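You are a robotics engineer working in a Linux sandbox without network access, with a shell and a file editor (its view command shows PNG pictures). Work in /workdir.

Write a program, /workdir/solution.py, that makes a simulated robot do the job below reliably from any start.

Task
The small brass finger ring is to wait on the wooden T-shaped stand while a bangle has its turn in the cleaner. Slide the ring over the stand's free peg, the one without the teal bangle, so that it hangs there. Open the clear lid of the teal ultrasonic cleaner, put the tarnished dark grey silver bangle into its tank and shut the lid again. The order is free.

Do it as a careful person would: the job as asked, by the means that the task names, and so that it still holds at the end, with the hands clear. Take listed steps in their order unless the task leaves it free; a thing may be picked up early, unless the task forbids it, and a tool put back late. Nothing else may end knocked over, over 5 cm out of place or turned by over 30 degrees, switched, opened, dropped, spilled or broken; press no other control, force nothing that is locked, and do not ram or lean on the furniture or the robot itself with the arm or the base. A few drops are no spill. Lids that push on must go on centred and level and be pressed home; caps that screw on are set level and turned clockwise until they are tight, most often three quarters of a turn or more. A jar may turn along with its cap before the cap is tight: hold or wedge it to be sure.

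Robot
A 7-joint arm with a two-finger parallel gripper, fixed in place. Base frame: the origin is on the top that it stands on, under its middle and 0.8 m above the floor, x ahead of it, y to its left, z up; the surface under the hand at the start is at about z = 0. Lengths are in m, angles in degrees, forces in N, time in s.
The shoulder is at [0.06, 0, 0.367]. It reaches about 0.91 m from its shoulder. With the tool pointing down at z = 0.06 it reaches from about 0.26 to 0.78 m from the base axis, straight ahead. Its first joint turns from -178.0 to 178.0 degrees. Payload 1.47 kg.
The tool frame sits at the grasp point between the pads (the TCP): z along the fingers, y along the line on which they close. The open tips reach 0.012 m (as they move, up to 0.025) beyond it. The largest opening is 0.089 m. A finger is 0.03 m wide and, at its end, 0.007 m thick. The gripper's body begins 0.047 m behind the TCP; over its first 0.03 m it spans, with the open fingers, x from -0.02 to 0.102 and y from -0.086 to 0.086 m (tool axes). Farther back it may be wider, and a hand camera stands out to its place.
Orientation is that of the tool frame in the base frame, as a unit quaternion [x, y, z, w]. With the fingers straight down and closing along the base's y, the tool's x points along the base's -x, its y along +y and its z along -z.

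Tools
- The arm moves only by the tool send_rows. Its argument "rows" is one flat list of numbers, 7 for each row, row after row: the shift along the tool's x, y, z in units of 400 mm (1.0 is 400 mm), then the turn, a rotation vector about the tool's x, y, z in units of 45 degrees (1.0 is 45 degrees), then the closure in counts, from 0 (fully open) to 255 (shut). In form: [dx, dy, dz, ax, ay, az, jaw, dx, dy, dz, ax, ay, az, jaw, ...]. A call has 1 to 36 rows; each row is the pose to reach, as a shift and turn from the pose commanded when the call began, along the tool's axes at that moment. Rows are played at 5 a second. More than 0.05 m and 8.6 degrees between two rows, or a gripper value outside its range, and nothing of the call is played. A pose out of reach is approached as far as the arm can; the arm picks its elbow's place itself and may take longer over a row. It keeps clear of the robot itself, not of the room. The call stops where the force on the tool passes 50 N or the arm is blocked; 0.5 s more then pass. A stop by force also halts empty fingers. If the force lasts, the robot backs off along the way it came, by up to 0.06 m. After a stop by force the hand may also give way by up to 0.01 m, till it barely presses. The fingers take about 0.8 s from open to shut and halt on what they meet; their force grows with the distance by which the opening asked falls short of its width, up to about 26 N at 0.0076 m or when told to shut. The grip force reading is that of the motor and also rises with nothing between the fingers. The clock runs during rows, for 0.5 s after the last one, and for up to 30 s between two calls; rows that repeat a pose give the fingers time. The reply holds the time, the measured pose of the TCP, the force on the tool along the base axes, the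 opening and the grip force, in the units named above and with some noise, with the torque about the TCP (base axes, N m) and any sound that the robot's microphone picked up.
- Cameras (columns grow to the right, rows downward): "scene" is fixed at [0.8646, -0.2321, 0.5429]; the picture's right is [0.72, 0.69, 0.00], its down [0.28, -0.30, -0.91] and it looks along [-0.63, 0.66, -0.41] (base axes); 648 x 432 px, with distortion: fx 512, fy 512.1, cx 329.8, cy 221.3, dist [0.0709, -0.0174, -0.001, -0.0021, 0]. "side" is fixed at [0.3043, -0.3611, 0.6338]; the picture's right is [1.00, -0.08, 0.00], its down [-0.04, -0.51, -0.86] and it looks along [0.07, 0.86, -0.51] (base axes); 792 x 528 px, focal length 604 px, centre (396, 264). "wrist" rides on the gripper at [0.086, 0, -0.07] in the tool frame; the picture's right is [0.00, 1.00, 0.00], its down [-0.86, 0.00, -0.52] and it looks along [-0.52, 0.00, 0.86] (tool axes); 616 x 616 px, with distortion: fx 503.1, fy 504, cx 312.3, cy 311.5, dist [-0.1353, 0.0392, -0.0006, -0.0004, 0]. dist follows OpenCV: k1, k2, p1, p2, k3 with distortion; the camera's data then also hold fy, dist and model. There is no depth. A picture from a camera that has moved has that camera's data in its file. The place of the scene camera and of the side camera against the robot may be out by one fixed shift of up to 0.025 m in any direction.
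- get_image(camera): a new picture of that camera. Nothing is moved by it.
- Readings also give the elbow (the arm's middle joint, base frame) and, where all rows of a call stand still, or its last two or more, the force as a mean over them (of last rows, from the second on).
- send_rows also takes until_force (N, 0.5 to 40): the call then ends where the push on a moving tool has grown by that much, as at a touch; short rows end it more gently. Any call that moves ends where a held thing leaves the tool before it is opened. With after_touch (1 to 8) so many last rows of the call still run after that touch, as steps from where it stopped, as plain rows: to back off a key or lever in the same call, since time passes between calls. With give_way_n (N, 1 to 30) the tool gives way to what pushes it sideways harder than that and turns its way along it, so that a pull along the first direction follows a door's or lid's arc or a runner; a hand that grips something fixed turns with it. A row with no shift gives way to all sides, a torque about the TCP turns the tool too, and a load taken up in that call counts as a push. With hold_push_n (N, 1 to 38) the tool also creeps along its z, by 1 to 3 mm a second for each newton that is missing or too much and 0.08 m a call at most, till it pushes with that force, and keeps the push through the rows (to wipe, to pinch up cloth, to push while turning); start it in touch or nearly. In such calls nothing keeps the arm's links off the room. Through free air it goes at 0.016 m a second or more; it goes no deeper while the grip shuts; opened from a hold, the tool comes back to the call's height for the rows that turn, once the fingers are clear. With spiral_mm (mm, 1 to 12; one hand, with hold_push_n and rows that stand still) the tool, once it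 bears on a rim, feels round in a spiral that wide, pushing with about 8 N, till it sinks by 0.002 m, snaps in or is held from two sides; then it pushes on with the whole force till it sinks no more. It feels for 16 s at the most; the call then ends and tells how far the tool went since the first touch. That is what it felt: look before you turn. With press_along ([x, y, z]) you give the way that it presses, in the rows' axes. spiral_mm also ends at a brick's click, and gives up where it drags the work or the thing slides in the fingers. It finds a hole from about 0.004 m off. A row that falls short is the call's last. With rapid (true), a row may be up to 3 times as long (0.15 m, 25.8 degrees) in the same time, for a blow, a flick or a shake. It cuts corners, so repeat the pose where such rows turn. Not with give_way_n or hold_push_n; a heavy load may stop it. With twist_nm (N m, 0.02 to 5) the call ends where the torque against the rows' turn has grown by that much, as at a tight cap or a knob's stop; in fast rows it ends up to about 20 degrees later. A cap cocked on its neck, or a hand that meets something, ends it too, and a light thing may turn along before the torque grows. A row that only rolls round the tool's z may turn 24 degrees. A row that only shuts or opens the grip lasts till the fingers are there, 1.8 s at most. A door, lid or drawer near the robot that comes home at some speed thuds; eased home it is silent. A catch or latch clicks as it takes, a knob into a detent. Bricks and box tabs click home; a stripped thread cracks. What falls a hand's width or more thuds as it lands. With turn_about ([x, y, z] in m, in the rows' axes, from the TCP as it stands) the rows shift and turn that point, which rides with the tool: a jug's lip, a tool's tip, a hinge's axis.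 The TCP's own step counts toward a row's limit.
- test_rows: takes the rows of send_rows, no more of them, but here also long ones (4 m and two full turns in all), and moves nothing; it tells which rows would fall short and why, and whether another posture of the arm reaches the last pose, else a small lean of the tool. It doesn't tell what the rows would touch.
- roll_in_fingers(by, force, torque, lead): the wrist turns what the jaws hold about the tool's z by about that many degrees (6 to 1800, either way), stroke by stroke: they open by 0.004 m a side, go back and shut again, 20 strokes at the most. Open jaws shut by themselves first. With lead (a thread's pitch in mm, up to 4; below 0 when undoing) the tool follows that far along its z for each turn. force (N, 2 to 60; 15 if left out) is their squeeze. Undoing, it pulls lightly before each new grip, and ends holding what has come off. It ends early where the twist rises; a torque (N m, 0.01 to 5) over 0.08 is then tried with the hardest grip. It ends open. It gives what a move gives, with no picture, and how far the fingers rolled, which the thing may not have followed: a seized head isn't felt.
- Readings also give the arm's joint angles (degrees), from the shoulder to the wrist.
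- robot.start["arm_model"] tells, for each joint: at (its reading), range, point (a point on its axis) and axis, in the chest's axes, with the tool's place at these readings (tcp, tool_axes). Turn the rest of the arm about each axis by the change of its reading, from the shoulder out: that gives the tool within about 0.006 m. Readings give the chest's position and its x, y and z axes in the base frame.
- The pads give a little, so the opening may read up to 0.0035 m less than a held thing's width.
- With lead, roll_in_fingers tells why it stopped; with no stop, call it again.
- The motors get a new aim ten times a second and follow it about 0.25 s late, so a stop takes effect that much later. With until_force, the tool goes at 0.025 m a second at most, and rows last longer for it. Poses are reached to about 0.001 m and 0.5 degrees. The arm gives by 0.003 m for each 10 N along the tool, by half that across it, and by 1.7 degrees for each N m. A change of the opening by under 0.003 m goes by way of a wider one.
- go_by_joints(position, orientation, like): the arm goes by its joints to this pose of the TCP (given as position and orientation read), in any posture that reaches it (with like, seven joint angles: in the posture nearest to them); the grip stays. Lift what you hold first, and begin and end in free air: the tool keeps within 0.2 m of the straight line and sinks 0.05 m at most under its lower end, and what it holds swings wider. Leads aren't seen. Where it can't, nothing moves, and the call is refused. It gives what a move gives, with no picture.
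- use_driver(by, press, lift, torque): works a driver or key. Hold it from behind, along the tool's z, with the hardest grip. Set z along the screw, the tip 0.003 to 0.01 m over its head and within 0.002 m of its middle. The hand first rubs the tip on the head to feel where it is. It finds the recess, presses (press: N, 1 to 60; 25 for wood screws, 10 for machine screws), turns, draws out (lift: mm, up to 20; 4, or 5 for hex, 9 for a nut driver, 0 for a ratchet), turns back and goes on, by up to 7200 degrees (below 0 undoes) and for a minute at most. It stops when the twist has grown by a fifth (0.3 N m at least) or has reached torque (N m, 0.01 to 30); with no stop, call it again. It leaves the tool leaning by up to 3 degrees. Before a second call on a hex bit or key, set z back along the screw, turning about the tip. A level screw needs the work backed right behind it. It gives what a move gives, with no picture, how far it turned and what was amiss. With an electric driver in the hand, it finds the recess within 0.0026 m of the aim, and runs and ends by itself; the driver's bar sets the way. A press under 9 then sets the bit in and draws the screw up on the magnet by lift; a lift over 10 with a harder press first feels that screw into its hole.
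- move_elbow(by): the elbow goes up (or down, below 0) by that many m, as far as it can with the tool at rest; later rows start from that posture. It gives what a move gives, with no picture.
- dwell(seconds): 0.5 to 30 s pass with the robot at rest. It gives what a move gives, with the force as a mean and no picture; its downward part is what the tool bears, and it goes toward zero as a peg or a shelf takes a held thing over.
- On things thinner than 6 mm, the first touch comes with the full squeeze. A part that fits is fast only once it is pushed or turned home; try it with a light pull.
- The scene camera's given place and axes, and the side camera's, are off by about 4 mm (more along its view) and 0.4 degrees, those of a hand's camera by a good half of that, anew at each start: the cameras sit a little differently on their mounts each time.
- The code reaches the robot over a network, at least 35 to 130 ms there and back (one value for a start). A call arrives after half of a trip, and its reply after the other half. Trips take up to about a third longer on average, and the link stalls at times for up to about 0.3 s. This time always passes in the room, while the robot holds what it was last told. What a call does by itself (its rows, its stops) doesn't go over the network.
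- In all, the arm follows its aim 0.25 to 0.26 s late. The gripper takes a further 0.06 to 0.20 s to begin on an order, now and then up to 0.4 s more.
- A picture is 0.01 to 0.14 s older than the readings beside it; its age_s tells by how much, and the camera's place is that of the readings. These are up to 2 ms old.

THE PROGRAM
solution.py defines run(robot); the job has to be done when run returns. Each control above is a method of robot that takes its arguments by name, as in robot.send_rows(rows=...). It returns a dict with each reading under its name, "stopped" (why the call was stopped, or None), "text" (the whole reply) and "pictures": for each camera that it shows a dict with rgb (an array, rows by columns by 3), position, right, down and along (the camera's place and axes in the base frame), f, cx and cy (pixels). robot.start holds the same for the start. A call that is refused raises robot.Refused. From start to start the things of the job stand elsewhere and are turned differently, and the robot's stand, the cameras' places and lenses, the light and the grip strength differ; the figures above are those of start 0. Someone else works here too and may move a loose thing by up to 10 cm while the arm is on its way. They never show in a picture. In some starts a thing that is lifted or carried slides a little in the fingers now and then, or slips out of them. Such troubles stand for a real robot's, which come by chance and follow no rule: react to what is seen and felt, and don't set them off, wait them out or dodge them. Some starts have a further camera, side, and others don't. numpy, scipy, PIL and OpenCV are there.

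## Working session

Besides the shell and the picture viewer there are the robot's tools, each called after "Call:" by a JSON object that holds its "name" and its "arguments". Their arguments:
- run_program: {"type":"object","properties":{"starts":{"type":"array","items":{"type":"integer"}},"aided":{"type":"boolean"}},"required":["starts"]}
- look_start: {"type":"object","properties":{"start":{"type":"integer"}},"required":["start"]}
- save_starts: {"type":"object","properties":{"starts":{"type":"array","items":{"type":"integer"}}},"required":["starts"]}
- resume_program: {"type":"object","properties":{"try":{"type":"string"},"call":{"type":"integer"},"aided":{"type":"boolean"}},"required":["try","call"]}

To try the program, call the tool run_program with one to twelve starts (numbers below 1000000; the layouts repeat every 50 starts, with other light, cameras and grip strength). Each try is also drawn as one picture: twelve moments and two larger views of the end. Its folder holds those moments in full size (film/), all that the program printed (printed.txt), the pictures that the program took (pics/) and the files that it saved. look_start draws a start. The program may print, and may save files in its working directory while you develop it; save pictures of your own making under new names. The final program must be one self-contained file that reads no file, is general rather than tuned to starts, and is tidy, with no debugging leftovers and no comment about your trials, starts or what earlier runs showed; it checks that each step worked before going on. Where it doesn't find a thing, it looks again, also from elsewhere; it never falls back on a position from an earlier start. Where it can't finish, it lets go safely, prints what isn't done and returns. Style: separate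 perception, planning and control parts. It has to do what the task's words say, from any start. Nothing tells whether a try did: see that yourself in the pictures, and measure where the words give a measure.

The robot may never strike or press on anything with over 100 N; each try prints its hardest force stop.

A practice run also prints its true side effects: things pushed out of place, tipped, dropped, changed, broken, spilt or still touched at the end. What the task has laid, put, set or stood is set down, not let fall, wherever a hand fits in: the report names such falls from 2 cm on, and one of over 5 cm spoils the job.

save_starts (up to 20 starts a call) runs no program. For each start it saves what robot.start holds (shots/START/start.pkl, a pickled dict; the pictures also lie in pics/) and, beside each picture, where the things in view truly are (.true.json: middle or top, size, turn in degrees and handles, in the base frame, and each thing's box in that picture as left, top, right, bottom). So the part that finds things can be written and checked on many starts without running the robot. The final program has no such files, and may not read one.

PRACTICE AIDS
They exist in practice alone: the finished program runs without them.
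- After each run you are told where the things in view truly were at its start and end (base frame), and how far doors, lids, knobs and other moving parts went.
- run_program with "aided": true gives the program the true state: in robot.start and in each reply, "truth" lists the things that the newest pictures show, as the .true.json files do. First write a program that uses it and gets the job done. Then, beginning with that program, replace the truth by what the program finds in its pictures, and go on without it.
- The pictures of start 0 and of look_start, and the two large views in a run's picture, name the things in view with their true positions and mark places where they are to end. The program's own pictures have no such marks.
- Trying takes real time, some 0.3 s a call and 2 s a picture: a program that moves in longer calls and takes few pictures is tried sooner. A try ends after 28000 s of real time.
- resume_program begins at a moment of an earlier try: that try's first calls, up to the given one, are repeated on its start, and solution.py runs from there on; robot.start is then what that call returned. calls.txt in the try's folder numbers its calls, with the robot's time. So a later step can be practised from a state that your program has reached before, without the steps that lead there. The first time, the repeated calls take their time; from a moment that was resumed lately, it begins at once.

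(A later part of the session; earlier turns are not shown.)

```bash
cd /workdir && cat src/4_control.py src/5_task.py
```

```text
# ------------------------------------------------------------------------------- control

class Arm:
    """Moves the tool and the fingers and keeps the latest readings."""

    ROW_UNITS = np.r_[[0.4] * 3, [np.radians(45)] * 3]

    def __init__(self, robot):
        self.robot = robot
        self.opening = WIDE_OPEN
        self._read(robot.start)
        self.aim = self.pose
        self.trail = []

    def _read(self, reply):
        self.pose = rigid(reply['position'], Rotation.from_quat(reply['orientation']).as_matrix())
        self.posture = np.array(reply['joint angles'])
        self.gap, self.squeeze = reply['finger_gap'], reply['grip_force']
        return reply['stopped']

    @property
    def span(self):
        """The gap between the fingers, rounded for planning."""
        return round(self.gap, 3)

    def _path(self, poses, step):
        path = [self.aim]
        for pose in poses:
            last = path[-1]
            distance, angle = separation(last, pose)
            count = int(max(distance / step, angle / 6)) + 1
            path += [blend(last, pose, k / count) for k in range(1, count + 1)]
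        return path[1:]

    def _play(self, path, **options):
        closure = 255 * (1 - self.opening / WIDE_OPEN)
        for first in range(0, len(path), 36):
            part = path[first:first + 36]
            rows = [np.r_[untwist(inverse(self.aim) @ pose) / self.ROW_UNITS, closure] for pose in part]
            stopped = self._read(self.robot.send_rows(rows=np.ravel(rows).tolist(), **options))
            self.aim = self.pose if stopped else part[-1]
            if stopped:
                return stopped
        return None

    def move(self, *poses, step=0.02, **options):
        """Goes through poses in straight lines, by a step in each row."""
        path = self._path(poses, step)
        stopped = self._play(path + path[-1:] * 2, **options)
        distance, angle = separation(self.pose, poses[-1])
        if stopped or distance > 0.01 or angle > 4:
            self.aim = self.pose
            raise Trouble(stopped or 'the arm fell short of its aim')

    def trim(self, pose, tolerance=0.001):
        """Corrects for the arm's sag until the tool stands at a pose."""
        for _ in range(4):
            print('      trim', (1000 * (self.pose - pose)[:3, 3]).round(1), round(separation(self.pose, pose)[1], 2))  # DEV
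            if separation(self.pose, pose)[0] < tolerance:
                break
            self.aim = self.pose
            self.move(pose, step=0.002)

    def feel(self, pose, force, step=0.004):
        """Goes towards a pose until the tool touches something; tells whether it did."""
        return bool(self._play(self._path([pose], step), until_force=force))

    def mark(self):
        """Notes the present pose as part of the way back out of a tight place."""
        self.trail.append(self.aim)

    def back_out(self):
        while self.trail:
            self.move(self.trail[-1], step=np.clip(separation(self.aim, self.trail[-1])[0] / 5, 0.003, 0.02))
            self.trail.pop()

    def grip(self, opening):
        self.opening = opening
        self._play([self.aim] * 3)

    def swing(self, pose, posture):
        """Goes to a pose by the joints."""
        stopped = self._read(self.robot.go_by_joints(
            position=pose[:3, 3].tolist(), orientation=Rotation.from_matrix(pose[:3, :3]).as_quat().tolist(),
            like=posture.tolist()))
        self.aim = self.pose if stopped else pose
        if stopped:
            raise Trouble(stopped)

    def picture(self):
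        self._read(self.robot.dwell(seconds=0.5))
        return self.robot.get_image(camera='wrist')['pictures']['wrist']


# ---------------------------------------------------------------------------------- task

class Job:
    """The steps of the job. A step raises Trouble where it cannot go on."""

    def __init__(self, robot):
        self.robot, self.arm, self.world = robot, Arm(robot), World()
        self.kinematics = Kinematics(robot.start)
        self.mount = inverse(self.arm.pose) @ camera_pose(robot.start['pictures']['wrist'])
        self.planner = Planner(self.kinematics, self.world, self.mount)
        self.held = None
        self.failed_grasps = []
        self.views = collections.deque(maxlen=20)

    # Getting about and looking

    def look(self):
        picture = self.arm.picture()
        self.views.append(View(picture, self.arm.pose, self.mount, self.arm.gap))
        return self.views[-1]

    def get_clear(self):
        """Leaves any tight place and rises above everything low on the bench."""
        arm = self.arm
        arm.back_out()
        if lowest(arm.aim, arm.span) < TRAVEL_HEIGHT - 0.02:
            arm.move(at_height(arm.aim, arm.span, TRAVEL_HEIGHT), step=0.03)

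    def travel(self, options):
        """Goes to the first of the (pose, posture) options that has a clear route."""
        self.get_clear()
        for pose, posture in options:
            route = self.planner.route(self.arm.posture, posture, self.arm.span)
            if route is None:
                continue
            print('    travel', fmt(pose), posture.round(), 'legs', len(route))  # DEV
            try:
                for via in route[:-1]:
                    self.arm.swing(self.kinematics.chain(via)[2], via)
                return self.arm.swing(pose, posture)
            except self.robot.Refused:
                continue
        raise Trouble('there is no clear way to where the hand has to go')

    def go_to(self, *choices):
        self.travel(self.planner.ranked(choices, self.arm.posture, self.arm.span))

    def go_above(self, pose, gap):
        postures = self.planner.descent(pose, gap) or []
        self.travel([(drawn_back(pose, gap, TRAVEL_HEIGHT), posture) for posture in postures[1:]])

    def free_hand(self):
        """Gets clear and, unless they hold something, opens the fingers out of the camera's way."""
        self.get_clear()
        if self.held is None and self.arm.opening < WIDE_OPEN:
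            self.arm.grip(WIDE_OPEN)

    def look_at(self, target, distance, direction=(0, 0, 1), unlike=None):
        self.free_hand()
        self.go_to(*self.planner.viewpoints(target, distance, direction, unlike))
        return self.look()

    def survey(self):
        """Yields one high view of the bench after another."""
        for pose in self.planner.survey_poses(self.arm.pose):
            self.free_hand()
            if self.guarded(self.go_to, (pose, 0)) is not False:
                yield self.look()

    def calibrate(self):
        for _ in self.survey():
            mount, support = calibrate_mount([self.views.pop()], self.mount)
            print('mount', fmt(inverse(self.mount) @ mount), support)  # DEV
            if support > 0.55:
                self.mount = self.planner.mount = mount
                return
        raise Trouble('the fingers do not show in the hand camera')

    def find_fixtures(self):
        """Looks over the bench until cleaner and stand are found, noting hoops on the way."""
        views = []
        for view in self.survey():
            views.append(view)
            for hoop, sightings in self.world.sightings.items():
                sightings += hoops_on_table(view, hoop, view.pose[:2, 3], 0.45)
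            if len(views) > 1:
                cleaner, stand = find_cleaner(views), find_stand(views)
                if cleaner is not None and stand is not None:
                    self.world.cleaner, self.world.stand = cleaner, stand
                    return
        raise Trouble('the cleaner or the stand is not in sight')

    def look_at_cleaner(self, slant=0.3):
        """A near view of the cleaner, by which its pose is brought up to date."""
        for _ in range(2):
            cleaner = self.world.cleaner
            view = self.look_at(apply(cleaner, [0, -0.1 * slant, 0.1]), 0.24, cleaner[:3, :3] @ [0, -slant, 1])
            fit = refit_cleaner([view], cleaner)
            print('  cleaner', fmt(fit.pose), 'support %.2f' % fit.support, fit.count)  # DEV
            if fit.support > 0.55:
                self.world.cleaner = fit.pose
                return view
            self.find_fixtures()
        raise Trouble('the cleaner does not show clearly')

    def look_at_stand(self):
        """A view of both pegs from the front, by which the stand's pose is brought up to date."""
        for _ in range(2):
            self.free_hand()
            self.go_to((at_stand(self.world.stand, 0, -0.13, 0.26), 0))
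            view = self.look()
            fit = refit_stand([view], self.world.stand)
            print('  stand', fmt(fit.pose), 'support %.2f' % fit.support, fit.count)  # DEV
            if fit.support > 0.55:
                self.world.stand = fit.pose
                return view
            self.find_fixtures()
        raise Trouble('the stand does not show clearly')

    # Taking and setting down

    def leads(self, hoop):
        """Where to look for a hoop: where it was seen, where high views show it, and round about."""
        sightings = self.world.sightings[hoop][:3]
        yield from sightings
        for view in self.survey():
            yield from hoops_on_table(view, hoop, view.pose[:2, 3], 0.45)
        for last in sightings[:1]:
            yield from (shift(*0.15 * spoke) @ last for spoke in circle(6))

    def inspect(self, hoop, lead):
        """Two near views of a spot from different sides, and the hoop's place if they show it."""
        above = self.look_at(lead[:3, 3], 0.3)
        spot = next(iter(hoops_on_table(above, hoop, lead[:2, 3], 0.2)), lead)[:3, 3]
        aside = self.look_at(spot, 0.3, self.world.cleaner[:3, :3] @ [0, -0.5, 1], unlike=above)
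        return [above, aside], place_of([above, aside], hoop, spot)

    def locate(self, hoop):
        """The hoop's place, confirmed from close by, and the free space round it."""
        for lead in self.leads(hoop):
            views, place = self.guarded(self.inspect, hoop, lead) or (None, None)
            if place is not None:
                self.world.sightings[hoop] = [place]
                return place, FreeSpace(views, hoop, place)
        raise Trouble(f'the {hoop.name} is not in sight')

    def grasp(self, hoop, place, grasp):
        """Comes down on the hoop, looking again on the way, closes on it and lifts it a little."""
        arm = self.arm
        self.go_above(tool_at(place, grasp), grasp.opening)
        arm.grip(grasp.opening)
        arm.mark()
        for back in (0.05, 0.01):
            if arm.feel(tool_at(place, grasp) @ shift(z=-back), 5):
                raise Trouble(f'the hand met something above the {hoop.name}')
            seen = find_hoops(self.look(), hoop, place, 0.07)
            if not seen or separation(seen[0], place)[0] > 0.01:
                raise Trouble(f'the {hoop.name} is no longer where it was seen')
            place = seen[0]
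        pose = tool_at(place, grasp)
        arm.trim(pose @ shift(z=-0.01))
        growth = fingertip(grasp.width) - fingertip(grasp.opening)
        arm.feel(pose @ shift(z=growth + 0.004), 3, step=0.002)
        depth = (inverse(pose) @ arm.pose)[2, 3]
        print('    touch', (1000 * (inverse(pose) @ arm.pose)[:3, 3]).round(1), 'growth %.4f' % growth)  # DEV
        if depth < growth - 0.002:
            raise Trouble(f'the fingertips landed on something beside the {hoop.name}')
        if growth > 0.0015:
            arm.move(arm.pose @ shift(z=0.0012 - growth))
        arm.grip(max(grasp.width - SQUEEZE, 0))
        print('    gripped', arm.gap, arm.squeeze, (1000 * (inverse(pose) @ arm.pose)[:3, 3]).round(1))  # DEV
        if not self.holds(grasp):
            arm.grip(grasp.opening)
            raise Trouble(f'the fingers missed the {hoop.name}')
        self.held = hoop, grasp._replace(hold=shift(z=-(inverse(pose) @ arm.pose)[2, 3]) @ grasp.hold)
        arm.move(drawn_back(pose, grasp.width, CARRY_HEIGHT), step=0.01)
        arm.trail.clear()
        self.check_hold()

    def holds(self, grasp):
        return abs(self.arm.gap - grasp.width) < 0.003 and self.arm.squeeze > 3

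    def check_hold(self):
        """Notes a hoop that has left the fingers as lying under them."""
        if self.held is not None and not self.holds(self.held[1]):
            hoop, self.held = self.held[0], None
            self.world.sightings[hoop] = [shift(*apply(self.arm.pose, [0, 0, 0.04])[:2])]
            raise Trouble(f'the {hoop.name} slipped out of the fingers')

    def carry_beneath(self, pose):
        """Takes a hoop that is held low to beneath a pose, if a way over bare table is known; tells whether it is."""
        arm, (hoop, grasp) = self.arm, self.held
        low = lowest(arm.aim, grasp.width) < TRAVEL_HEIGHT - 0.03
        space = FreeSpace(self.views, hoop, self.world.sightings[hoop][0])
        path = low and self.planner.low_path(arm.aim, arm.posture, pose, hoop, grasp, space)
        if path:
            arm.move(*path, step=0.04)
        return bool(path)

    def lay_down(self):
        """Sets the held hoop down on a bare place that is easy to reach."""
        arm, (hoop, grasp) = self.arm, self.held
        arm.back_out()
        pose = self.planner.handy_spot(hoop, grasp, arm.aim, FreeSpace(self.views))
        if not self.carry_beneath(pose):
            self.go_above(pose, grasp.opening)
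        arm.mark()
        arm.feel(shift(z=-0.008) @ pose, 3)
        arm.grip(grasp.opening)
        self.held = None
        self.world.sightings[hoop] = [shift(*(pose @ grasp.hold)[:3, 3])]

    def pick(self, hoop, goal):
        """Ends with the hoop held level across its middle; an awkward one is first laid elsewhere."""
        for _ in range(3):
            place, space = self.locate(hoop)
            grasp = self.planner.grasp(hoop, place, goal, space, self.failed_grasps)
            try:
                self.grasp(hoop, place, grasp)
            finally:
                self.failed_grasps += [] if self.held else [(place, grasp)]
            if grasp.square:
                return
            self.lay_down()
        raise Trouble(f'the {hoop.name} cannot be taken level')

    def measure_hold(self, view):
        self.check_hold()
        hoop, grasp = self.held
        hold = held_pose(view, hoop, grasp.hold)
        if hold is None:
            raise Trouble(f'the {hoop.name} does not show between the fingers')
        return hold

    # The lid

    def swing_lid(self, end):
        """Cages the lid's tab between the fingers and leads it to an angle."""
        arm, world = self.arm, self.world
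        swing, start = self.planner.lid_swing(), world.lid
        self.free_hand()
        arm.grip(swing.OPENING)
        self.go_to((swing.clear_of(start), 0))
        arm.mark()
        arm.move(swing.at(start, 0.04))
        arm.trim(swing.at(start, 0.04))
        arm.mark()
        if arm.feel(swing.at(start), 6):
            raise Trouble('the fingers met something beside the tab')
        arm.trim(swing.at(start))
        arm.grip(swing.CAGE)
        try:
            arm.move(*swing.arc(start, end))
            if end > start:
                arm.grip(0)
                if arm.gap < 0.002:
                    raise Trouble('the tab has not come along')
        finally:
            world.lid = swing.angle_of(arm.pose)
            print('    lid at %.1f' % world.lid, arm.posture, (1000 * (arm.pose - arm.aim)[:3, 3]).round(1))  # DEV
            arm.trail = [swing.clear_of(world.lid), swing.at(world.lid, 0.04)]
            arm.grip(swing.OPENING)

    def open_lid(self):
        self.look_at_cleaner()
        self.swing_lid(LID_OPEN)

    def shut_lid(self):
        self.swing_lid(0)

    def lid_is_shut(self):
        shut = lid_is_shut(self.look_at_cleaner(), self.world.cleaner)
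        if shut:
            self.world.lid = 0.0
        return shut

    def lid_is_open(self):
        return not self.lid_is_shut() and self.world.lid > LID_OPEN - 6

    # The bangle

    def load_bangle(self):
        arm = self.arm
        floor = self.world.cleaner @ shift(z=TANK_FLOOR + BANGLE.wire) @ turn('z', -90) @ DOWN
        before = floor @ shift(0.145, 0, -0.115)
        self.pick(BANGLE, before)
        self.carry_beneath(before)
        pose = floor @ shift(*-self.measure_hold(self.look())[:3, 3])
        self.go_to((before, 0))
        arm.mark()
        arm.move(shift(z=0.085) @ pose, step=0.04)
        arm.mark()
        pose = floor @ shift(*-self.measure_hold(self.look())[:3, 3])
        arm.feel(shift(z=-0.008) @ pose, 4)
        print('    tank touch', (1000 * (arm.pose - pose)[:3, 3]).round(1))  # DEV
        self.check_hold()
        if arm.pose[2, 3] - pose[2, 3] > 0.012:
            raise Trouble('the bangle did not reach the floor of the tank')
        arm.grip(0.076)
        self.held = None

    def bangle_is_loaded(self):
        return bangle_in_tank(self.look_at_cleaner(slant=0), self.world.cleaner)

    # The ring

    def hang_ring(self):
        arm, world = self.arm, self.world
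        front = self.look_at_stand()
        peg = free_peg([front], world.stand)
        before = at_stand(world.stand, 0.01, -0.17, 0.1, pitch=90)
        self.pick(RING, before)
        self.carry_beneath(before)
        self.go_to((at_stand(world.stand, 0.01, -0.16, 0.228) @ inverse(self.held[1].hold), 0))
        arm.move(at_stand(world.stand, peg, -0.075, 0.228) @ inverse(self.held[1].hold), step=0.012)
        near = self.look()
        fit, hold = refit_stand([front, near], world.stand), self.measure_hold(near)
        print('  stand', fmt(fit.pose), 'tip', (apply(fit.pose, PEG[2] + [peg, 0, 0]) * 1000).round(1), 'support %.2f' % fit.support, fit.count)  # DEV
        if fit.support < 0.55:
            raise Trouble('the stand is no longer where it was seen')
        world.stand = fit.pose
        for y, z in THREADING:
            pose = at_stand(world.stand, peg, y, z) @ inverse(hold)
            arm.mark()
            arm.move(pose, step=max(0.003, separation(arm.aim, pose)[0] / 4))
            arm.trim(pose, 0.0015)
        view = self.look()
        fit = refit_stand([view], world.stand)
        ring = (inverse(fit.pose) @ view.tool @ self.measure_hold(view))[:3, 3] - [peg, 0, PEG[0, 2]]
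        print('  ring on peg', (ring * 1000).round(1), 'support %.2f' % fit.support, fit.count)  # DEV
        if fit.support < 0.4 or np.hypot(ring[0], ring[2]) > RING.radius - RING.wire or ring[1] < PEG[1, 1]:
            raise Trouble('the ring has not gone over the peg')
        arm.grip(0.04)
        self.held = None

    def ring_hangs(self):
        view = self.look_at_stand()
        return ring_on_peg(view, self.world.stand, free_peg([view], self.world.stand))

    # The whole job

    def guarded(self, step, *arguments):
        """Gives a step's result, or False after reporting its trouble."""
        try:
            return step(*arguments)
        except (Trouble, self.robot.Refused) as trouble:
            print(f'{step.__name__}: {trouble}')
            return False

    def empty_hand(self):
        """Lays down whatever a failed step has left in the fingers; tells whether they are empty."""
        for _ in range(3):
            self.guarded(self.check_hold)
            if self.held is not None:
                self.guarded(self.lay_down)
        return self.held is None

    def achieve(self, action, check, tries):
        """Repeats an action, each time from an empty hand, until its check confirms the result."""
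        print('==', action.__name__)  # DEV
        for _ in range(tries):
            if self.held is not None:
                break
            self.guarded(action)
            if self.empty_hand() and self.guarded(check):
                return True
        return False

    def get_bearings(self):
        self.calibrate()
        self.find_fixtures()

    def knows_bench(self):
        return self.world.cleaner is not None

    def perform(self):
        """Does the job and gives what is left undone."""
        ready = self.achieve(self.get_bearings, self.knows_bench, 2)
        opened = ready and self.achieve(self.open_lid, self.lid_is_open, 3)
        loaded = opened and self.achieve(self.load_bangle, self.bangle_is_loaded, 8)
        shut = self.world.lid == 0 or self.achieve(self.shut_lid, self.lid_is_shut, 3)
        hung = ready and self.achieve(self.hang_ring, self.ring_hangs, 8)
        self.guarded(self.free_hand)
        results = {'putting the bangle into the tank': loaded, 'shutting the lid': shut, 'hanging the ring': hung}
        return [part for part, done in results.items() if not done]


def run(robot):
    undone = Job(robot).perform()
    print('Not done: ' + ', '.join(undone) if undone else 'The job is done.')
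```

```bash
cd /workdir && cat src/2_perception.py
```

```text
# ---------------------------------------------------------------------------- perception

def camera_pose(picture):
    axes = np.c_[picture['right'], picture['down'], picture['along']]
    return rigid(picture['position'], Rotation.from_matrix(axes).as_matrix())


def sample(image, pixels):
    pixels = pixels.astype(np.float32)
    return cv2.remap(image, pixels[..., 0], pixels[..., 1], cv2.INTER_LINEAR, borderMode=cv2.BORDER_REPLICATE)


def disc(size):
    return cv2.getStructuringElement(cv2.MORPH_ELLIPSE, (size, size))


def ramp(values, low, high):
    return np.clip((values - low) / (high - low), 0, 1)


class View:
    """A white-balanced picture of the hand camera, with the poses of camera and tool."""

    def __init__(self, picture, tool, mount, gap):
        self.tool, self.pose, self.gap = tool, tool @ mount, gap
        self.focal = np.array([picture['f'], picture.get('fy', picture['f'])])
        self.centre = np.array([picture['cx'], picture['cy']])
        self.distortion = picture.get('dist', np.zeros(5))
        self.rgb = picture['rgb']
        pale = self.rgb[::4, ::4].reshape(-1, 3) + 1.0
        pale = pale[pale.max(1) <= max(250, np.percentile(pale.max(1), 50))]
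        pale = pale[pale.min(1) >= np.percentile(pale.min(1), 65)]
        self.white = np.median(pale, 0).astype(np.float32)
        self.clear = self._beside_hand()
        self.tones = {}

    def _beside_hand(self):
        mask = np.zeros(self.rgb.shape[:2], np.uint8)
        mask[4:-4, 4:-4] = 1
        for box in hand_boxes(self.gap)[:8]:
            pixels = self.project(apply(self.tool, lattice(box, 0.02)))
            cv2.fillConvexPoly(mask, cv2.convexHull(np.clip(pixels, -3000, 3000).astype(np.int32)), 0)
        return cv2.erode(mask, disc(7))

    def project(self, points):
        x, y = np.moveaxis(pinhole(apply(inverse(self.pose), points)), -1, 0)
        k1, k2, p1, p2, k3 = self.distortion
        square = np.minimum(x * x + y * y, 1.5)
        gain = 1 + square * (k1 + square * (k2 + square * k3))
        return np.stack([x * gain + 2 * p1 * x * y + p2 * (square + 2 * x * x),
                         y * gain + 2 * p2 * x * y + p1 * (square + 2 * y * y)], -1) * self.focal + self.centre

    def shows(self, pixels, mask=1):
        """Which pixels lie in the picture, beside the hand and in a mask."""
        columns, rows = np.moveaxis(np.clip(pixels, 0, np.array(self.clear.shape[::-1]) - 1).astype(int), -1, 0)
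        return (self.clear * mask)[rows, columns] > 0

    def tone(self, name):
        """The picture in one tone, on a scale where the table's brightness is about 1."""
        if name not in self.tones:
            self.tones[name] = self._in_tone(name)
        return self.tones[name]

    def _in_tone(self, name):
        red, green, blue = cv2.split(cv2.GaussianBlur(self.rgb / self.white, (0, 0), 0.8))
        light = (red + green + blue) / 3
        total = 3 * light + 0.15
        return {
            'light': lambda: light,
            'dark': lambda: -light,
            'any': lambda: np.log(np.dstack([red, green, blue]) + 0.05),
            'shade': lambda: np.log(light + 0.05),
            'tint': lambda: 10 * (red - blue) / total,
            'warm': lambda: red - blue,
            'red': lambda: red - (green + blue) / 2,
            'yellowness': lambda: (green - blue) / total,
            'ruddiness': lambda: (red - green) / total,
            'colour': lambda: (np.max([red, green, blue], 0) - np.min([red, green, blue], 0)) / total,
            'teal': lambda: ramp((np.minimum(green, blue) - red) / total, 0.015, 0.045),
            'wood': lambda: ramp((red - blue) / total, 0.06, 0.13) * ramp(red, 0.4, 0.6),
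        }[name]()

    def bare(self):
        """Where the picture shows nothing but table: smooth, colourless and not dark."""
        light = self.tone('light')
        rough = cv2.morphologyEx(np.log(light + 0.1), cv2.MORPH_GRADIENT, disc(5)) > 0.25
        return (~rough & (self.tone('colour') < 0.045) & (light > 0.2)).astype(np.uint8)

    def read(self, tone, points):
        """The tone at a 2D array of points in space, and which of them are in sight."""
        pixels = self.project(points)
        return sample(self.tone(tone), pixels), self.shows(pixels)


def find_edges(view, shape, pose, reach, contrast, tone):
    """Pairs a shape's outline with the nearby edges in a picture.

    Gives the outline's points, their edges' pixels and normals, and the outline's number of
    points in sight.
    """
    points, beyond = shape.outline(inverse(pose) @ view.pose)
    pixels = view.project(apply(pose, points))
    normals = unit(view.project(apply(pose, beyond)) - pixels)
    seen = view.shows(pixels)
    points, pixels, normals = points[seen], pixels[seen], normals[seen]
    if not seen.any():
        return points, pixels, normals, 0
    steps = np.arange(-reach - 1, reach + 1.1, 0.5)
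    profile = sample(view.tone(tone or shape.tone), pixels[:, None] + normals[:, None] * steps[:, None])
    fall = profile[:, :-2] - profile[:, 2:]
    if tone == 'any':
        fall = abs(fall).mean(-1)
    peak, height = fall.argmax(1), fall.max(1)
    weight = np.maximum(fall - 0.5 * height[:, None], 0) * (abs(np.arange(fall.shape[1]) - peak[:, None]) <= 4)
    offset = weight @ steps[1:-1] / (weight.sum(1) + 1e-9)
    found = (height > contrast) & (peak > 0) & (peak < fall.shape[1] - 1)
    return points[found], (pixels + normals * offset[:, None])[found], normals[found], len(points)


Fit = collections.namedtuple('Fit', 'pose support count')


def fit_pose(views, shapes, guess, slack, reaches=(10, 6, 4, 3), contrast=0.015, tone=None):
    """Moves shapes from a guessed pose onto their edges in the views.

    slack holds the likely errors of the guess along and about its axes, in mm and degrees.
    The fit's support is the share of the count of outline points in sight that lie on edges.
    """
    scale = np.r_[np.array(slack[:3]) / 1000, np.radians(slack[3:])]
    state = np.zeros(6)
    for reach in reaches:
        pairs = [(view, *find_edges(view, shape, guess @ twist(state * scale), reach, contrast, tone))
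                 for view in views for shape in shapes]

        def misses(trial):
            pose = guess @ twist(trial * scale)
            return np.concatenate([((view.project(apply(pose, points)) - pixels) * normals).sum(1)
                                   for view, points, pixels, normals, _ in pairs])

        slope = (np.array([misses(state + 0.01 * axis) for axis in np.eye(6)]) - misses(state)).T / 0.01
        for _ in range(6):
            miss = misses(state)
            weighted = slope.T * 0.2 / (1 + (miss / max(0.8, reach / 4)) ** 2)
            state = state - np.linalg.solve(weighted @ slope + np.eye(6), weighted @ miss + state)
    count = sum(pair[-1] for pair in pairs)
    return Fit(guess @ twist(state * scale), np.sum(abs(misses(state)) < 1.5) / max(count, 1), count)


def calibrate_mount(views, mount):
    """Corrects the camera's place on the hand by where the open fingers show."""
    for view in views:
        view.clear = np.zeros_like(view.clear)
        view.clear[4:int(0.95 * len(view.clear)), 4:-4] = 1
        view.pose = np.eye(4)
    shape = fingers(views[0].gap)
    seen_from_camera = Solid(shape.tone, *[apply(inverse(mount), part) for part in shape.parts])
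    fit = fit_pose(views, [seen_from_camera], np.eye(4), (3, 3, 3, 0.15, 0.15, 0.15), (30, 15, 6, 3, 3))
    return mount @ inverse(fit.pose), fit.support


def plane_grid(plane, half, cell):
    """A square array of points in the xy plane of a pose."""
    ticks = np.arange(-half, half + cell / 2, cell)
    x, y = np.meshgrid(ticks, ticks)
    return apply(plane, np.stack([x, y, 0 * x], -1)).astype(np.float32)


def match_pattern(views, pattern, cell=0.004, size=320):
    """The upright pose at which a pattern fits the views best, and its score.

    A pattern has layers, each with a tone, a height and weighted groups of points.
    """
    centre = np.mean([view.pose[:2, 3] for view in views], 0)
    spectra = []
    for tone, height, _ in pattern:
        grid = plane_grid(shift(*centre, height), cell * (size - 1) / 2, cell)
        values, seen = map(np.array, zip(*[view.read(tone, grid) for view in views]))
        spectra.append(np.fft.rfft2((values * seen).sum(0) / np.maximum(seen.sum(0), 1)))
    best = None, -np.inf
    for yaw in range(0, 360, 5):
        product = 0
        for spectrum, (_, _, groups) in zip(spectra, pattern):
            kernel = np.zeros((size, size), np.float32)
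            for points, weight in groups:
                columns, rows = -np.round(apply(turn('z', yaw), points)[:, :2] / cell).astype(int).T
                np.add.at(kernel, (rows, columns), weight / len(points))
            product = product + spectrum * np.fft.rfft2(kernel)
        score = np.fft.irfft2(product)
        if score.max() > best[1]:
            best = shift(*grid.reshape(-1, 3)[score.argmax(), :2]) @ turn('z', yaw), score.max()
    return best


def refit_cleaner(views, guess):
    return fit_pose(views, CLEANER + [TAB], guess, (5, 5, 0.3, 0.01, 0.01, 4))


def find_cleaner(views):
    guess, score = match_pattern(views, CLEANER_PATTERN)
    fits = [refit_cleaner(views, guess @ turn('z', yaw)) for yaw in (0, 180)]
    fit = max(fits, key=lambda fit: fit.support)
    print('cleaner', round(score, 2), [float(round(f.support, 2)) for f in fits], fit.count)  # DEV
    return fit.pose if score > 0.5 and fit.support > 0.55 else None


def refit_stand(views, guess):
    return fit_pose(views, STAND, guess, (6, 6, 2, 1, 1, 4), (14, 10, 6, 4, 3))


def find_stand(views):
    guess, score = match_pattern(views, STAND_PATTERN)
    fit = refit_stand(views, guess)
    print('stand', round(score, 2), round(fit.support, 2), fit.count)  # DEV
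    return fit.pose if score > 0.5 and fit.support > 0.55 else None


def loops(view, hoop, plane, half, tones=('shade', 'tint'), stretches=(np.eye(3),), cell=0.001):
    """The strongest thin loops that show in a plane, each as its strength and its points.

    A loop is the hoop's circle under one of the stretches.
    """
    def moved(image, offset):
        return np.roll(image, -np.round(offset[1::-1] / cell).astype(int), (0, 1))

    grid, spokes = plane_grid(plane, half, cell), circle(16)
    outlines = [spokes @ stretch * hoop.radius for stretch in stretches]
    strength, choice = np.zeros(grid.shape[:2], np.float32), np.zeros(grid.shape[:2], int)
    for tone in tones:
        image, seen = view.read(tone, grid)
        thin = cv2.morphologyEx(image, cv2.MORPH_CLOSE, disc(9)) - cv2.morphologyEx(image, cv2.MORPH_OPEN, disc(9))
        thin = cv2.GaussianBlur(thin * seen, (0, 0), 1.0)
        ridges = [thin - np.maximum(moved(thin, 0.007 * spoke), moved(thin, -0.007 * spoke)) for spoke in spokes]
        for index, outline in enumerate(outlines):
            score = np.sort(np.dstack([moved(ridge, offset) for ridge, offset in zip(ridges, outline)]))[..., 3:8].mean(-1)
            choice[score > strength] = index
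            strength = np.maximum(strength, score)
    peaks = (strength > 0.1) & (strength == cv2.dilate(strength, disc(15)))
    found = [(score, centre + outlines[index] @ plane[:3, :3].T)
             for score, centre, index in zip(strength[peaks], grid[peaks], choice[peaks])]
    return sorted(found, key=lambda loop: -loop[0])[:8]


def colour_mismatch(view, hoop, pose):
    """How far the colour at a pose is from the hoop's; below 1 is a match."""
    core = apply(pose, circle(96) * hoop.radius)[None]
    (yellow, seen), (ruddy, _) = view.read('yellowness', core), view.read('ruddiness', core)
    colour = np.array([yellow[seen].mean(), ruddy[seen].mean()]) if seen.any() else np.ones(2)
    view.last_colour = colour  # DEV
    return np.linalg.norm((colour - hoop.colour) / hoop.colour_slack)


def find_hoops(view, hoop, plane, half):
    """Poses of what looks like the hoop lying in a plane, the best colour match first."""
    found = []
    for strength, points in loops(view, hoop, plane, half):
        guess = rigid(points.mean(0), plane[:3, :3])
        reach = round(0.003 * view.focal[0] / separation(view.pose, guess)[0])
        fit = fit_pose([view], [hoop], guess, (3, 3, 0.1, 0.1, 0.1, 0.01), (reach, reach // 2 + 1, 3), 0.04)
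        mismatch = colour_mismatch(view, hoop, fit.pose)
        if mismatch < 1.1 or hoop is BANGLE or strength > 0.25: print('   ', hoop.name, np.round(fit.pose[:3, 3], 4), 'strength %.2f support %.2f' % (strength, fit.support), fit.count, view.last_colour.round(3), 'mismatch %.2f' % mismatch)  # DEV
        if fit.support > 0.45 and mismatch < 1:
            found.append((mismatch, fit.pose))
    return [pose for _, pose in sorted(found, key=lambda entry: entry[0])]


def hoops_on_table(view, hoop, centre, half):
    return find_hoops(view, hoop, shift(centre[0], centre[1], hoop.wire), half)


def ellipse_stretches(hoop):
    """The stretches of a hoop's circle that raising and tilting it can bring about."""
    step = 0.003 / hoop.radius
    stretches = []
    for scale, squash in itertools.product(np.arange(1, 1.55, 0.8 * step), np.arange(0, 0.7, step)):
        count = int(1 + 2.5 * squash / step)
        stretches += [scale * (np.eye(3) - squash * np.outer(axis, axis)) for axis in circle(2 * count)[:count]]
    return stretches


def hoops_in_space(views, hoop, centre):
    """Rough poses of hoops that may lie raised or tilted, from the ellipses that they make in two views."""
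    eyes = np.array([view.pose[:3, 3] for view in views])
    table, stretches = shift(centre[0], centre[1]), ellipse_stretches(hoop)
    for pair in itertools.product(*[loops(view, hoop, table, 0.15, ['tint'], stretches) for view in views]):
        rays = np.array([points.mean(0) for _, points in pair]) - eyes
        lengths = np.linalg.lstsq(rays.T * [1, -1], eyes[1] - eyes[0], rcond=None)[0]
        nearest = eyes + rays * lengths[:, None]
        if np.linalg.norm(nearest[0] - nearest[1]) < 0.004:
            yield shift(*nearest.mean(0))
            for view, (_, points) in zip(views, pair):
                flat = pinhole(apply(inverse(view.pose), points))
                for tilt in cv2.solvePnPGeneric(circle(16) * hoop.radius, flat, np.eye(3), None, flags=cv2.SOLVEPNP_IPPE)[1]:
                    yield rigid(nearest.mean(0), view.pose[:3, :3] @ cv2.Rodrigues(np.nan_to_num(tilt))[0])


def place_of(views, hoop, centre):
    """The hoop's pose, with its axis upwards, from two views, or None."""
    first, second = [hoops_on_table(view, hoop, centre, 0.2) for view in views]
    for one, other in itertools.product(first, second):
        if separation(one, other)[0] < 0.0025:
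            return one
    fits = [fit_pose(views, [hoop], guess, (3, 3, 3, 10, 10, 0.01), (6, 4, 3, 3), 0.04)
            for guess in hoops_in_space(views, hoop, centre)]
    for pose, support, count in sorted(fits, key=lambda fit: -fit.support):
        if support > 0.4: print('    loose', hoop.name, fmt(pose), 'support %.2f' % support, count, 'mismatch %.2f' % colour_mismatch(views[0], hoop, pose))  # DEV
        if support > 0.55 and count > 120 and -0.003 < pose[2, 3] < 0.12 and colour_mismatch(views[0], hoop, pose) < 1:
            sunk = hoop.wire - apply(pose, circle(16) * hoop.radius)[:, 2].min()
            return shift(z=max(0, sunk)) @ (pose if pose[2, 2] > 0 else pose @ DOWN)
    return next(iter(second + first), None)


def held_pose(view, hoop, expected):
    """The pose of a held hoop in the tool frame, or None."""
    fits = [fit_pose([view], [hoop], view.tool @ expected @ shift(x), (4, 0.5, 2, 1, 8, 0.01), (6, 4, 3), 0.04, 'any')
            for x in np.arange(-0.012, 0.0121, 0.002)]
    fit = max(fits, key=lambda fit: fit.support)
    print('    held', hoop.name, fmt(inverse(view.tool) @ fit.pose), 'support %.2f' % fit.support, fit.count, 'gap', view.gap)  # DEV
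    return inverse(view.tool) @ fit.pose if fit.support > 0.4 else None


def lid_is_shut(view, cleaner):
    """Whether the lid's white tab shows where it lies when the lid is shut."""
    fit = fit_pose([view], [TAB], cleaner, (1, 1, 1, 0.01, 0.01, 0.1), (5, 3), contrast=0.06)
    strip = lattice([-0.026, 0.026, -0.074, -0.061, 0.097, 0.097], 0.001)
    light = view.read('light', apply(fit.pose, strip)[None])[0][0]
    contrast = np.percentile(light[abs(strip[:, 0]) < 0.016], 5) / np.median(light[abs(strip[:, 0]) > 0.021])
    print('    tab', fmt(inverse(cleaner) @ fit.pose), 'support %.2f' % fit.support, fit.count, 'contrast %.2f' % contrast)  # DEV
    return fit.support > 0.4 and contrast > 1.15 and separation(fit.pose, cleaner)[0] < 0.0025


def bangle_in_tank(view, cleaner):
    floor = cleaner @ shift(z=TANK_FLOOR + BANGLE.wire)
    found = loops(view, BANGLE, floor, 0.08)
    print('    tank', [(float(round(s, 2)), (1000 * (p.mean(0) - floor[:3, 3])).round()) for s, p in found])  # DEV
    return any(strength > 0.15 and np.linalg.norm(points.mean(0) - floor[:3, 3]) < 0.045 for strength, points in found)


def ring_on_peg(view, stand, peg):
    """Whether the ring shows hanging somewhere along a peg."""
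    height = PEG[0, 2] + 0.003 + RING.wire - RING.radius
    fits = [fit_pose([view], [RING], stand @ shift(peg, y, height) @ turn('x', 90), (1, 0.5, 2, 8, 15, 0.01), (4, 3), 0.04, 'any')
            for y in np.arange(PEG[1, 1], PEG[0, 1], 0.003)]
    fit = max(fits, key=lambda fit: fit.support)
    print('    hanging', fmt(inverse(stand) @ fit.pose), 'support %.2f' % fit.support, fit.count)  # DEV
    return fit.support > 0.48


def free_peg(views, stand):
    """The x, in the stand's frame, of the peg without the teal bangle."""
    def teal_hoop(view, x):
        centres = lattice([x - 0.004, x + 0.004, -0.028, 0.012, 0.183, 0.191], 0.002)[:, None]
        spokes = circle(32)[:, [0, 2, 1]]
        on, off = [np.multiply(*view.read('teal', apply(stand, centres + spokes * radius))) for radius in (0.032, 0.022)]
        return (on - off).mean(1).max()

    left, right = [max(teal_hoop(view, x) for view in views) for x in (-PEG_X, PEG_X)]
    print('    teal %.2f %.2f' % (left, right))  # DEV
    if abs(left - right) < 0.2:
        raise Trouble('cannot tell which peg is free')
    return -PEG_X if left < right else PEG_X


class FreeSpace:
    """Space is known to be empty where some view shows bare table, or the hoop at its place, behind it."""

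    def __init__(self, views, hoop=None, place=None):
        self.views, self.bare = views, []
        for view in views:
            bare = view.bare.copy()
            if hoop is not None:
                own = view.project(apply(place, circle(32) * (hoop.width / 2 + 0.004)))
                cv2.fillConvexPoly(bare, own.astype(np.int32), 1)
            self.bare.append(cv2.erode(bare, disc(9)))

    def doubts(self, points):
        """How many of the points are not known to be empty."""
        for view, bare in zip(self.views, self.bare):
            points = points[~view.shows(view.project(points), bare)]
        return len(points)
```

```bash
cd /workdir && cat dev/build.sh dev/hook.py dev/ed.py dev/lib.py dev/logs.py dev/slips.py dev/grips.py; ls runs | tail -30
```

```text
#!/bin/bash
# dev build: sources + logging wrapper
cd /workdir
cat src/[0-5]_*.py > solution.py
cat >> solution.py <<'P'


def fmt(P): return f"{np.round(P[:3,3]*1000,1)} {np.round(Rotation.from_matrix(P[:3,:3]).as_euler('xyz',degrees=True),1)}"
np.set_printoptions(suppress=True, linewidth=200)
P
[ -n "$1" ] && cat "$1" >> solution.py
cat dev/hook.py >> solution.py
python -m py_compile solution.py


# ---- development wrapper: logs every call and reply
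import pickle as _pickle, traceback as _tb
class _Proxy:
    def __init__(s, robot):
        s._r = robot; s.start = robot.start; s.Refused = robot.Refused; s.calls = []
    def __getattr__(s, name):
        def call(**kw):
            try: out = getattr(s._r, name)(**kw)
            except s._r.Refused as e:
                s.calls.append((name, kw, ('refused', str(e)))); print('   [refused]', name, str(e)[:200]); raise
            keep = dict(out)
            keep['pictures'] = {c: dict(p, rgb=cv2.imencode('.png', p['rgb'])[1]) for c, p in out.get('pictures', {}).items()}
            s.calls.append((name, kw, keep))
            if out.get('stopped') and 'as much as was asked' not in out['stopped']: print('   [stop]', len(s.calls), name, out['stopped'][:150])
            return out
        return call
_run = run
def run(robot):
    p = _Proxy(robot)
    try: _run(p)
    except Exception: print(_tb.format_exc()[-700:])
    _pickle.dump(dict(start=robot.start, calls=p.calls), open('log.pkl', 'wb'))
import builtins as _b, io as _io, time as _time
_f = open('dev.txt', 'w')
def print(*a):
    s = _io.StringIO(); _b.print(*a, file=s); s = s.getvalue()
    _f.write(s); _f.flush()
    if not s.startswith((' ', '==', 'mount', 'cleaner ', 'stand ')): _b.print(s, end='')
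def edit(p,*pairs):
    p='/workdir/src/'+p; s=open(p).read()
    for a,b in pairs:
        assert s.count(a)==1,(p,a,s.count(a))
        s=s.replace(a,b)
    open(p,'w').write(s)
def between(p,a,b,new):
    p='/workdir/src/'+p; s=open(p).read(); i=s.index(a); j=s.index(b,i) if b else len(s)
    open(p,'w').write(s[:i]+new+s[j:])
import sys,glob,time; sys.path.insert(0,'/workdir/dev')
from logs import *
for _f in sorted(glob.glob('/workdir/src/[0-4]_*.py')): exec(compile(open(_f).read(),_f,'exec'))
np.set_printoptions(precision=4,suppress=True,linewidth=170)
NOM=rigid([0.086,0,-0.07],Rotation.from_matrix(np.array([[0,1,0],[-0.856,0,-0.517],[-0.517,0,0.856]]).T).as_matrix())
def tool(o): return rigid(o['position'],Rotation.from_quat(o['orientation']).as_matrix())
def draw(v,shapes,pose,im=None,scale=1,col=(255,0,255)):
    if im is None: im=cv2.resize(v.rgb[:,:,::-1],None,fx=scale,fy=scale,interpolation=cv2.INTER_CUBIC)
    for s in shapes:
        p,_=s.outline(inverse(pose)@v.pose)
        for u in (v.project(apply(pose,p))+.5)*scale-.5:
            if abs(u).max()<1e4: cv2.circle(im,tuple(np.round(u*16).astype(int)),10,col,-1,cv2.LINE_AA,4)
    return im
def fmt(P): return f"{np.round(P[:3,3]*1000,1)} {np.round(Rotation.from_matrix(P[:3,:3]).as_euler('xyz',degrees=True),2)}"
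def views(d):
    L=load(d); P=pics(L); m0=inverse(tool(L['start']))@camera_pose(L['start']['pictures']['wrist'])
    m,s=calibrate_mount([View(P[0][1],tool(P[0][2]),m0,P[0][2]['finger_gap'])],m0)
    return [View(p,tool(o),m,o['finger_gap']) for k,p,o in P]
def crop(v,shapes,pose,half,size=600,edges=None,tone=None):
    u=v.project(pose[:3,3]); sc=size/(2*half); M=np.array([[sc,0,size/2-sc*u[0]],[0,sc,size/2-sc*u[1]]])
    im=cv2.warpAffine(v.rgb[:,:,::-1],M,(size,size),flags=cv2.INTER_CUBIC)
    for s in shapes:
        p,_=s.outline(inverse(pose)@v.pose)
        for q in v.project(apply(pose,p))@M[:,:2].T+M[:,2]: cv2.circle(im,tuple(np.round(q*16).astype(int)),20,(255,0,255),-1,cv2.LINE_AA,4)
        if edges:
            for q in find_edges(v,s,pose,edges,0.015,tone)[1]@M[:,:2].T+M[:,2]: cv2.circle(im,tuple(np.round(q*16).astype(int)),20,(0,255,0),-1,cv2.LINE_AA,4)
    return im
import pickle,cv2,numpy as np,glob,sys
sys.path.insert(0,'/workdir/dev')
from sheet import sheet
from truth import truth
def load(d):
    L=pickle.load(open(d+'/log.pkl','rb'))
    for n,kw,o in L['calls']:
        if isinstance(o,dict):
            for p in o.get('pictures',{}).values(): p['rgb']=cv2.imdecode(p['rgb'],1)
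    return L
def pics(L):
    last=L['start']; out=[]
    for k,(n,kw,o) in enumerate(L['calls']):
        if not isinstance(o,dict): continue
        if n=='get_image': out.append((k+1,o['pictures'][kw['camera']],last))
        elif 'position' in o: last=o
    return out
if __name__=='__main__':
    ims=[]
    for d in sorted(glob.glob('/workdir/runs/'+sys.argv[1])):
        P=pics(load(d))
        for i in (range(len(P)) if sys.argv[2]=='all' else eval(sys.argv[2])):
            im=P[i][1]['rgb'][:,:,::-1].copy(); cv2.putText(im,f"{d.split('start')[-1]}:{i} c{P[i][0]}",(5,25),0,0.8,(0,0,255),2); ims.append(im)
    sheet(ims,int(sys.argv[3]),'/workdir/v/a.jpg',int(sys.argv[4]))
import sys; sys.path.insert(0,'/workdir/dev')
import pickle,glob,numpy as np
from scipy.spatial.transform import Rotation as R
for d in sorted(glob.glob('/workdir/runs/'+sys.argv[1])):
    L=pickle.load(open(d+'/log.pkl','rb')); C=[(k+1,n,o) for k,(n,kw,o) in enumerate(L['calls']) if isinstance(o,dict) and n!='get_image']
    for i,(k,n,o) in enumerate(C):
        if o.get('stopped') and 'left the tool' in o['stopped']:
            j=i-1
            while C[j][2]['grip_force']>3 and j>0: j-=1
            print(d.split('/')[-1],'slip at call',k)
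            for k2,n2,o2 in C[j+1:i+1]:
                z=R.from_quat(o2['orientation']).as_matrix()[:,2]
                print('   ',k2,n2[:5],o2['time'],np.round(o2['position'],3),'tilt %.0f'%np.degrees(np.arccos(-z[2])),o2['finger_gap'],o2['grip_force'])
import sys; sys.path.insert(0,'/workdir/dev')
import pickle,glob,numpy as np
from scipy.spatial.transform import Rotation as R
for pat in sys.argv[1:]:
  for d in sorted(glob.glob('/workdir/runs/'+pat)):
    L=pickle.load(open(d+'/log.pkl','rb')); C=[(k+1,n,o) for k,(n,kw,o) in enumerate(L['calls']) if isinstance(o,dict) and n!='get_image']
    for i,(k,n,o) in enumerate(C):
        if i and o['grip_force']>3 and C[i-1][2]['grip_force']<3 and o['position'][2]<0.05:
            z=R.from_quat(o['orientation']).as_matrix()[:,2]; j=i
            while j<len(C)-1 and C[j][2]['grip_force']>3: j+=1
            e=C[j][2]; lost=bool(e.get('stopped') and 'left' in e['stopped'])
            t=[c[2] for c in C[i-3:i] if c[2].get('stopped')]; t=t[-1] if t else C[i-1][2]
            print(d.split('/')[-1],k,'w %.4f F %.1f'%(o['finger_gap'],o['grip_force']),'tilt %2.0f'%np.degrees(np.arccos(-z[2])),'touch z %.1f f %.1f'%(1000*t['position'][2],t['wrist_force'][2]),'grip z %.1f f %.1f'%(1000*o['position'][2],o['wrist_force'][2]),
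              ('LOST at z %.3f'%e['position'][2]) if lost else '')
013_start6
013_start7
013_start8
014_start2
015_start2
016_start2
016_start4
016_start5
016_start7
017_start11
017_start12
017_start17
017_start20
017_start21
017_start23
017_start6
017_start9
018_start23
019_start1
019_start10
019_start13
019_start14
019_start15
019_start16
019_start17
019_start18
019_start19
019_start20
019_start22
019_start24
```

```bash
cd /workdir && python dev/slips.py "019_*" | head -150
```

```text
019_start1 slip at call 58
    51 send_ 91.7 [0.662 0.092 0.02 ] tilt 0 0.0672 10.3
    52 send_ 93.5 [0.66  0.091 0.054] tilt nan 0.0672 10.4
    53 send_ 97.3 [0.56  0.214 0.054] tilt 0 0.0672 10.6
    54 dwell 98.3 [0.56  0.214 0.054] tilt 0 0.0672 10.6
    56 send_ 100.4 [0.56  0.215 0.159] tilt 0 0.0672 10.5
    57 go_by 101.2 [0.561 0.216 0.152] tilt 0 0.0672 10.4
    58 send_ 102.6 [0.558 0.33  0.143] tilt 0 0.0636 0.0
019_start1 slip at call 154
    153 send_ 291.2 [0.545 0.119 0.025] tilt 0 0.0244 12.8
    154 send_ 292.4 [0.546 0.119 0.044] tilt 0 0.0185 0.1
019_start1 slip at call 190
    186 send_ 339.8 [0.545 0.117 0.025] tilt 0 0.0234 13.8
    187 send_ 341.5 [0.544 0.117 0.06 ] tilt 0 0.0234 13.6
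    188 send_ 343.9 [0.545 0.117 0.164] tilt 0 0.0234 13.1
    189 go_by 345.6 [0.422 0.182 0.213] tilt 35 0.0234 13.9
    190 go_by 347.2 [0.399 0.248 0.228] tilt 62 0.0181 0.1
019_start1 slip at call 228
    221 send_ 398.3 [0.43  0.354 0.028] tilt 50 0.0235 10.8
    222 send_ 400.5 [0.392 0.333 0.064] tilt 50 0.0235 11.3
    223 send_ 409.9 [0.392 0.334 0.169] tilt 50 0.0235 11.0
    224 go_by 412.0 [0.43  0.241 0.186] tilt 44 0.0235 11.2
    225 go_by 413.7 [0.405 0.163 0.186] tilt 28 0.0235 11.1
    226 go_by 415.5 [0.345 0.154 0.185] tilt 4 0.0235 11.3
    227 go_by 417.2 [0.334 0.18  0.178] tilt 25 0.0235 10.9
    228 go_by 419.0 [0.368 0.166 0.18 ] tilt 41 0.019 0.0
019_start10 slip at call 64
    63 send_ 118.9 [0.466 0.099 0.02 ] tilt 0 0.0675 11.0
    64 send_ 120.6 [0.465 0.101 0.052] tilt 0 0.0624 0.1
019_start10 slip at call 164
    161 send_ 287.3 [0.68  0.238 0.025] tilt 0 0.0238 11.7
    162 send_ 289.1 [0.678 0.238 0.06 ] tilt 0 0.0238 11.5
    163 send_ 291.7 [0.68  0.239 0.162] tilt 0 0.0238 11.7
    164 go_by 293.9 [0.501 0.255 0.18 ] tilt 40 0.0181 0.0
019_start10 slip at call 223
    221 send_ 383.2 [0.352 0.32  0.026] tilt 0 0.0243 12.2
    222 send_ 385.0 [0.352 0.319 0.059] tilt 0 0.0243 11.6
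    223 send_ 389.9 [0.386 0.286 0.06 ] tilt 1 0.0185 0.0
019_start10 slip at call 261
    260 send_ 448.6 [0.373 0.297 0.026] tilt 1 0.0241 11.5
    261 send_ 450.3 [0.376 0.296 0.062] tilt 1 0.0169 0.1
019_start10 slip at call 296
    290 send_ 496.7 [0.384 0.301 0.026] tilt 1 0.0237 10.9
    291 send_ 498.5 [0.383 0.3   0.061] tilt 1 0.0237 11.8
    292 send_ 505.2 [0.402 0.271 0.06 ] tilt 1 0.0237 11.6
    293 send_ 507.1 [0.403 0.268 0.165] tilt 1 0.0237 11.7
    294 go_by 509.4 [0.337 0.229 0.206] tilt 36 0.0237 11.7
    295 go_by 511.3 [0.406 0.258 0.237] tilt 70 0.0237 11.2
    296 send_ 512.7 [0.421 0.29  0.237] tilt 71 0.0191 0.0
019_start15 slip at call 91
    89 send_ 157.1 [0.471 0.137 0.02 ] tilt 0 0.0675 12.9
    90 send_ 158.8 [0.469 0.139 0.053] tilt 0 0.0675 12.3
    91 send_ 164.0 [0.534 0.194 0.055] tilt 0 0.0628 0.1
019_start15 slip at call 127
    117 send_ 204.4 [0.526 0.196 0.019] tilt 0 0.0677 12.6
    118 send_ 206.2 [0.525 0.196 0.054] tilt 0 0.0677 13.3
    119 send_ 210.2 [0.559 0.214 0.054] tilt 0 0.0677 13.6
    120 dwell 211.2 [0.559 0.214 0.054] tilt 0 0.0677 13.3
    122 send_ 213.4 [0.558 0.214 0.16 ] tilt 0 0.0677 13.3
    123 go_by 214.4 [0.56  0.214 0.152] tilt 0 0.0677 13.6
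    124 send_ 216.1 [0.561 0.361 0.14 ] tilt 0 0.0677 12.9
    125 dwell 217.2 [0.561 0.361 0.14 ] tilt 0 0.0677 13.5
    127 send_ 222.0 [0.559 0.359 0.07 ] tilt 0 0.0628 0.2
019_start15 slip at call 198
    195 send_ 344.3 [0.611 0.053 0.026] tilt 0 0.0239 15.7
    196 send_ 346.0 [0.611 0.053 0.06 ] tilt 0 0.0239 15.7
    197 send_ 348.5 [0.608 0.052 0.166] tilt 0 0.0239 16.1
    198 go_by 350.0 [0.534 0.095 0.176] tilt 16 0.0178 0.1
019_start18 slip at call 59
    54 send_ 98.0 [0.504 0.046 0.019] tilt 0 0.068 10.5
    55 send_ 99.8 [0.503 0.047 0.053] tilt 0 0.068 10.6
    56 send_ 103.7 [0.56  0.216 0.054] tilt 0 0.068 10.1
    57 dwell 104.8 [0.56  0.216 0.054] tilt 0 0.068 10.4
    59 send_ 106.6 [0.561 0.215 0.144] tilt 0 0.0638 0.2
019_start18 slip at call 153
    152 send_ 270.1 [0.452 0.17  0.025] tilt 0 0.0236 11.6
    153 send_ 271.3 [0.451 0.169 0.041] tilt 0 0.0192 0.1
019_start20 slip at call 133
    131 send_ 232.6 [0.272 0.072 0.025] tilt nan 0.024 13.5
    132 send_ 234.4 [0.272 0.073 0.06 ] tilt 0 0.024 13.3
    133 send_ 238.1 [0.379 0.219 0.061] tilt 1 0.0187 0.0
019_start22 slip at call 65
    60 send_ 111.0 [0.576 0.061 0.019] tilt nan 0.0678 10.1
    61 send_ 112.7 [0.575 0.061 0.053] tilt 0 0.0678 9.6
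    62 send_ 116.8 [0.558 0.214 0.055] tilt 0 0.0678 10.4
    63 dwell 117.8 [0.558 0.214 0.055] tilt 0 0.0678 9.5
    65 send_ 119.8 [0.559 0.215 0.158] tilt 0 0.0633 0.2/workdir/dev/slips.py:13: RuntimeWarning: invalid value encountered in arccos
  print('   ',k2,n2[:5],o2['time'],np.round(o2['position'],3),'tilt %.0f'%np.degrees(np.arccos(-z[2])),o2['finger_gap'],o2['grip_force'])
```

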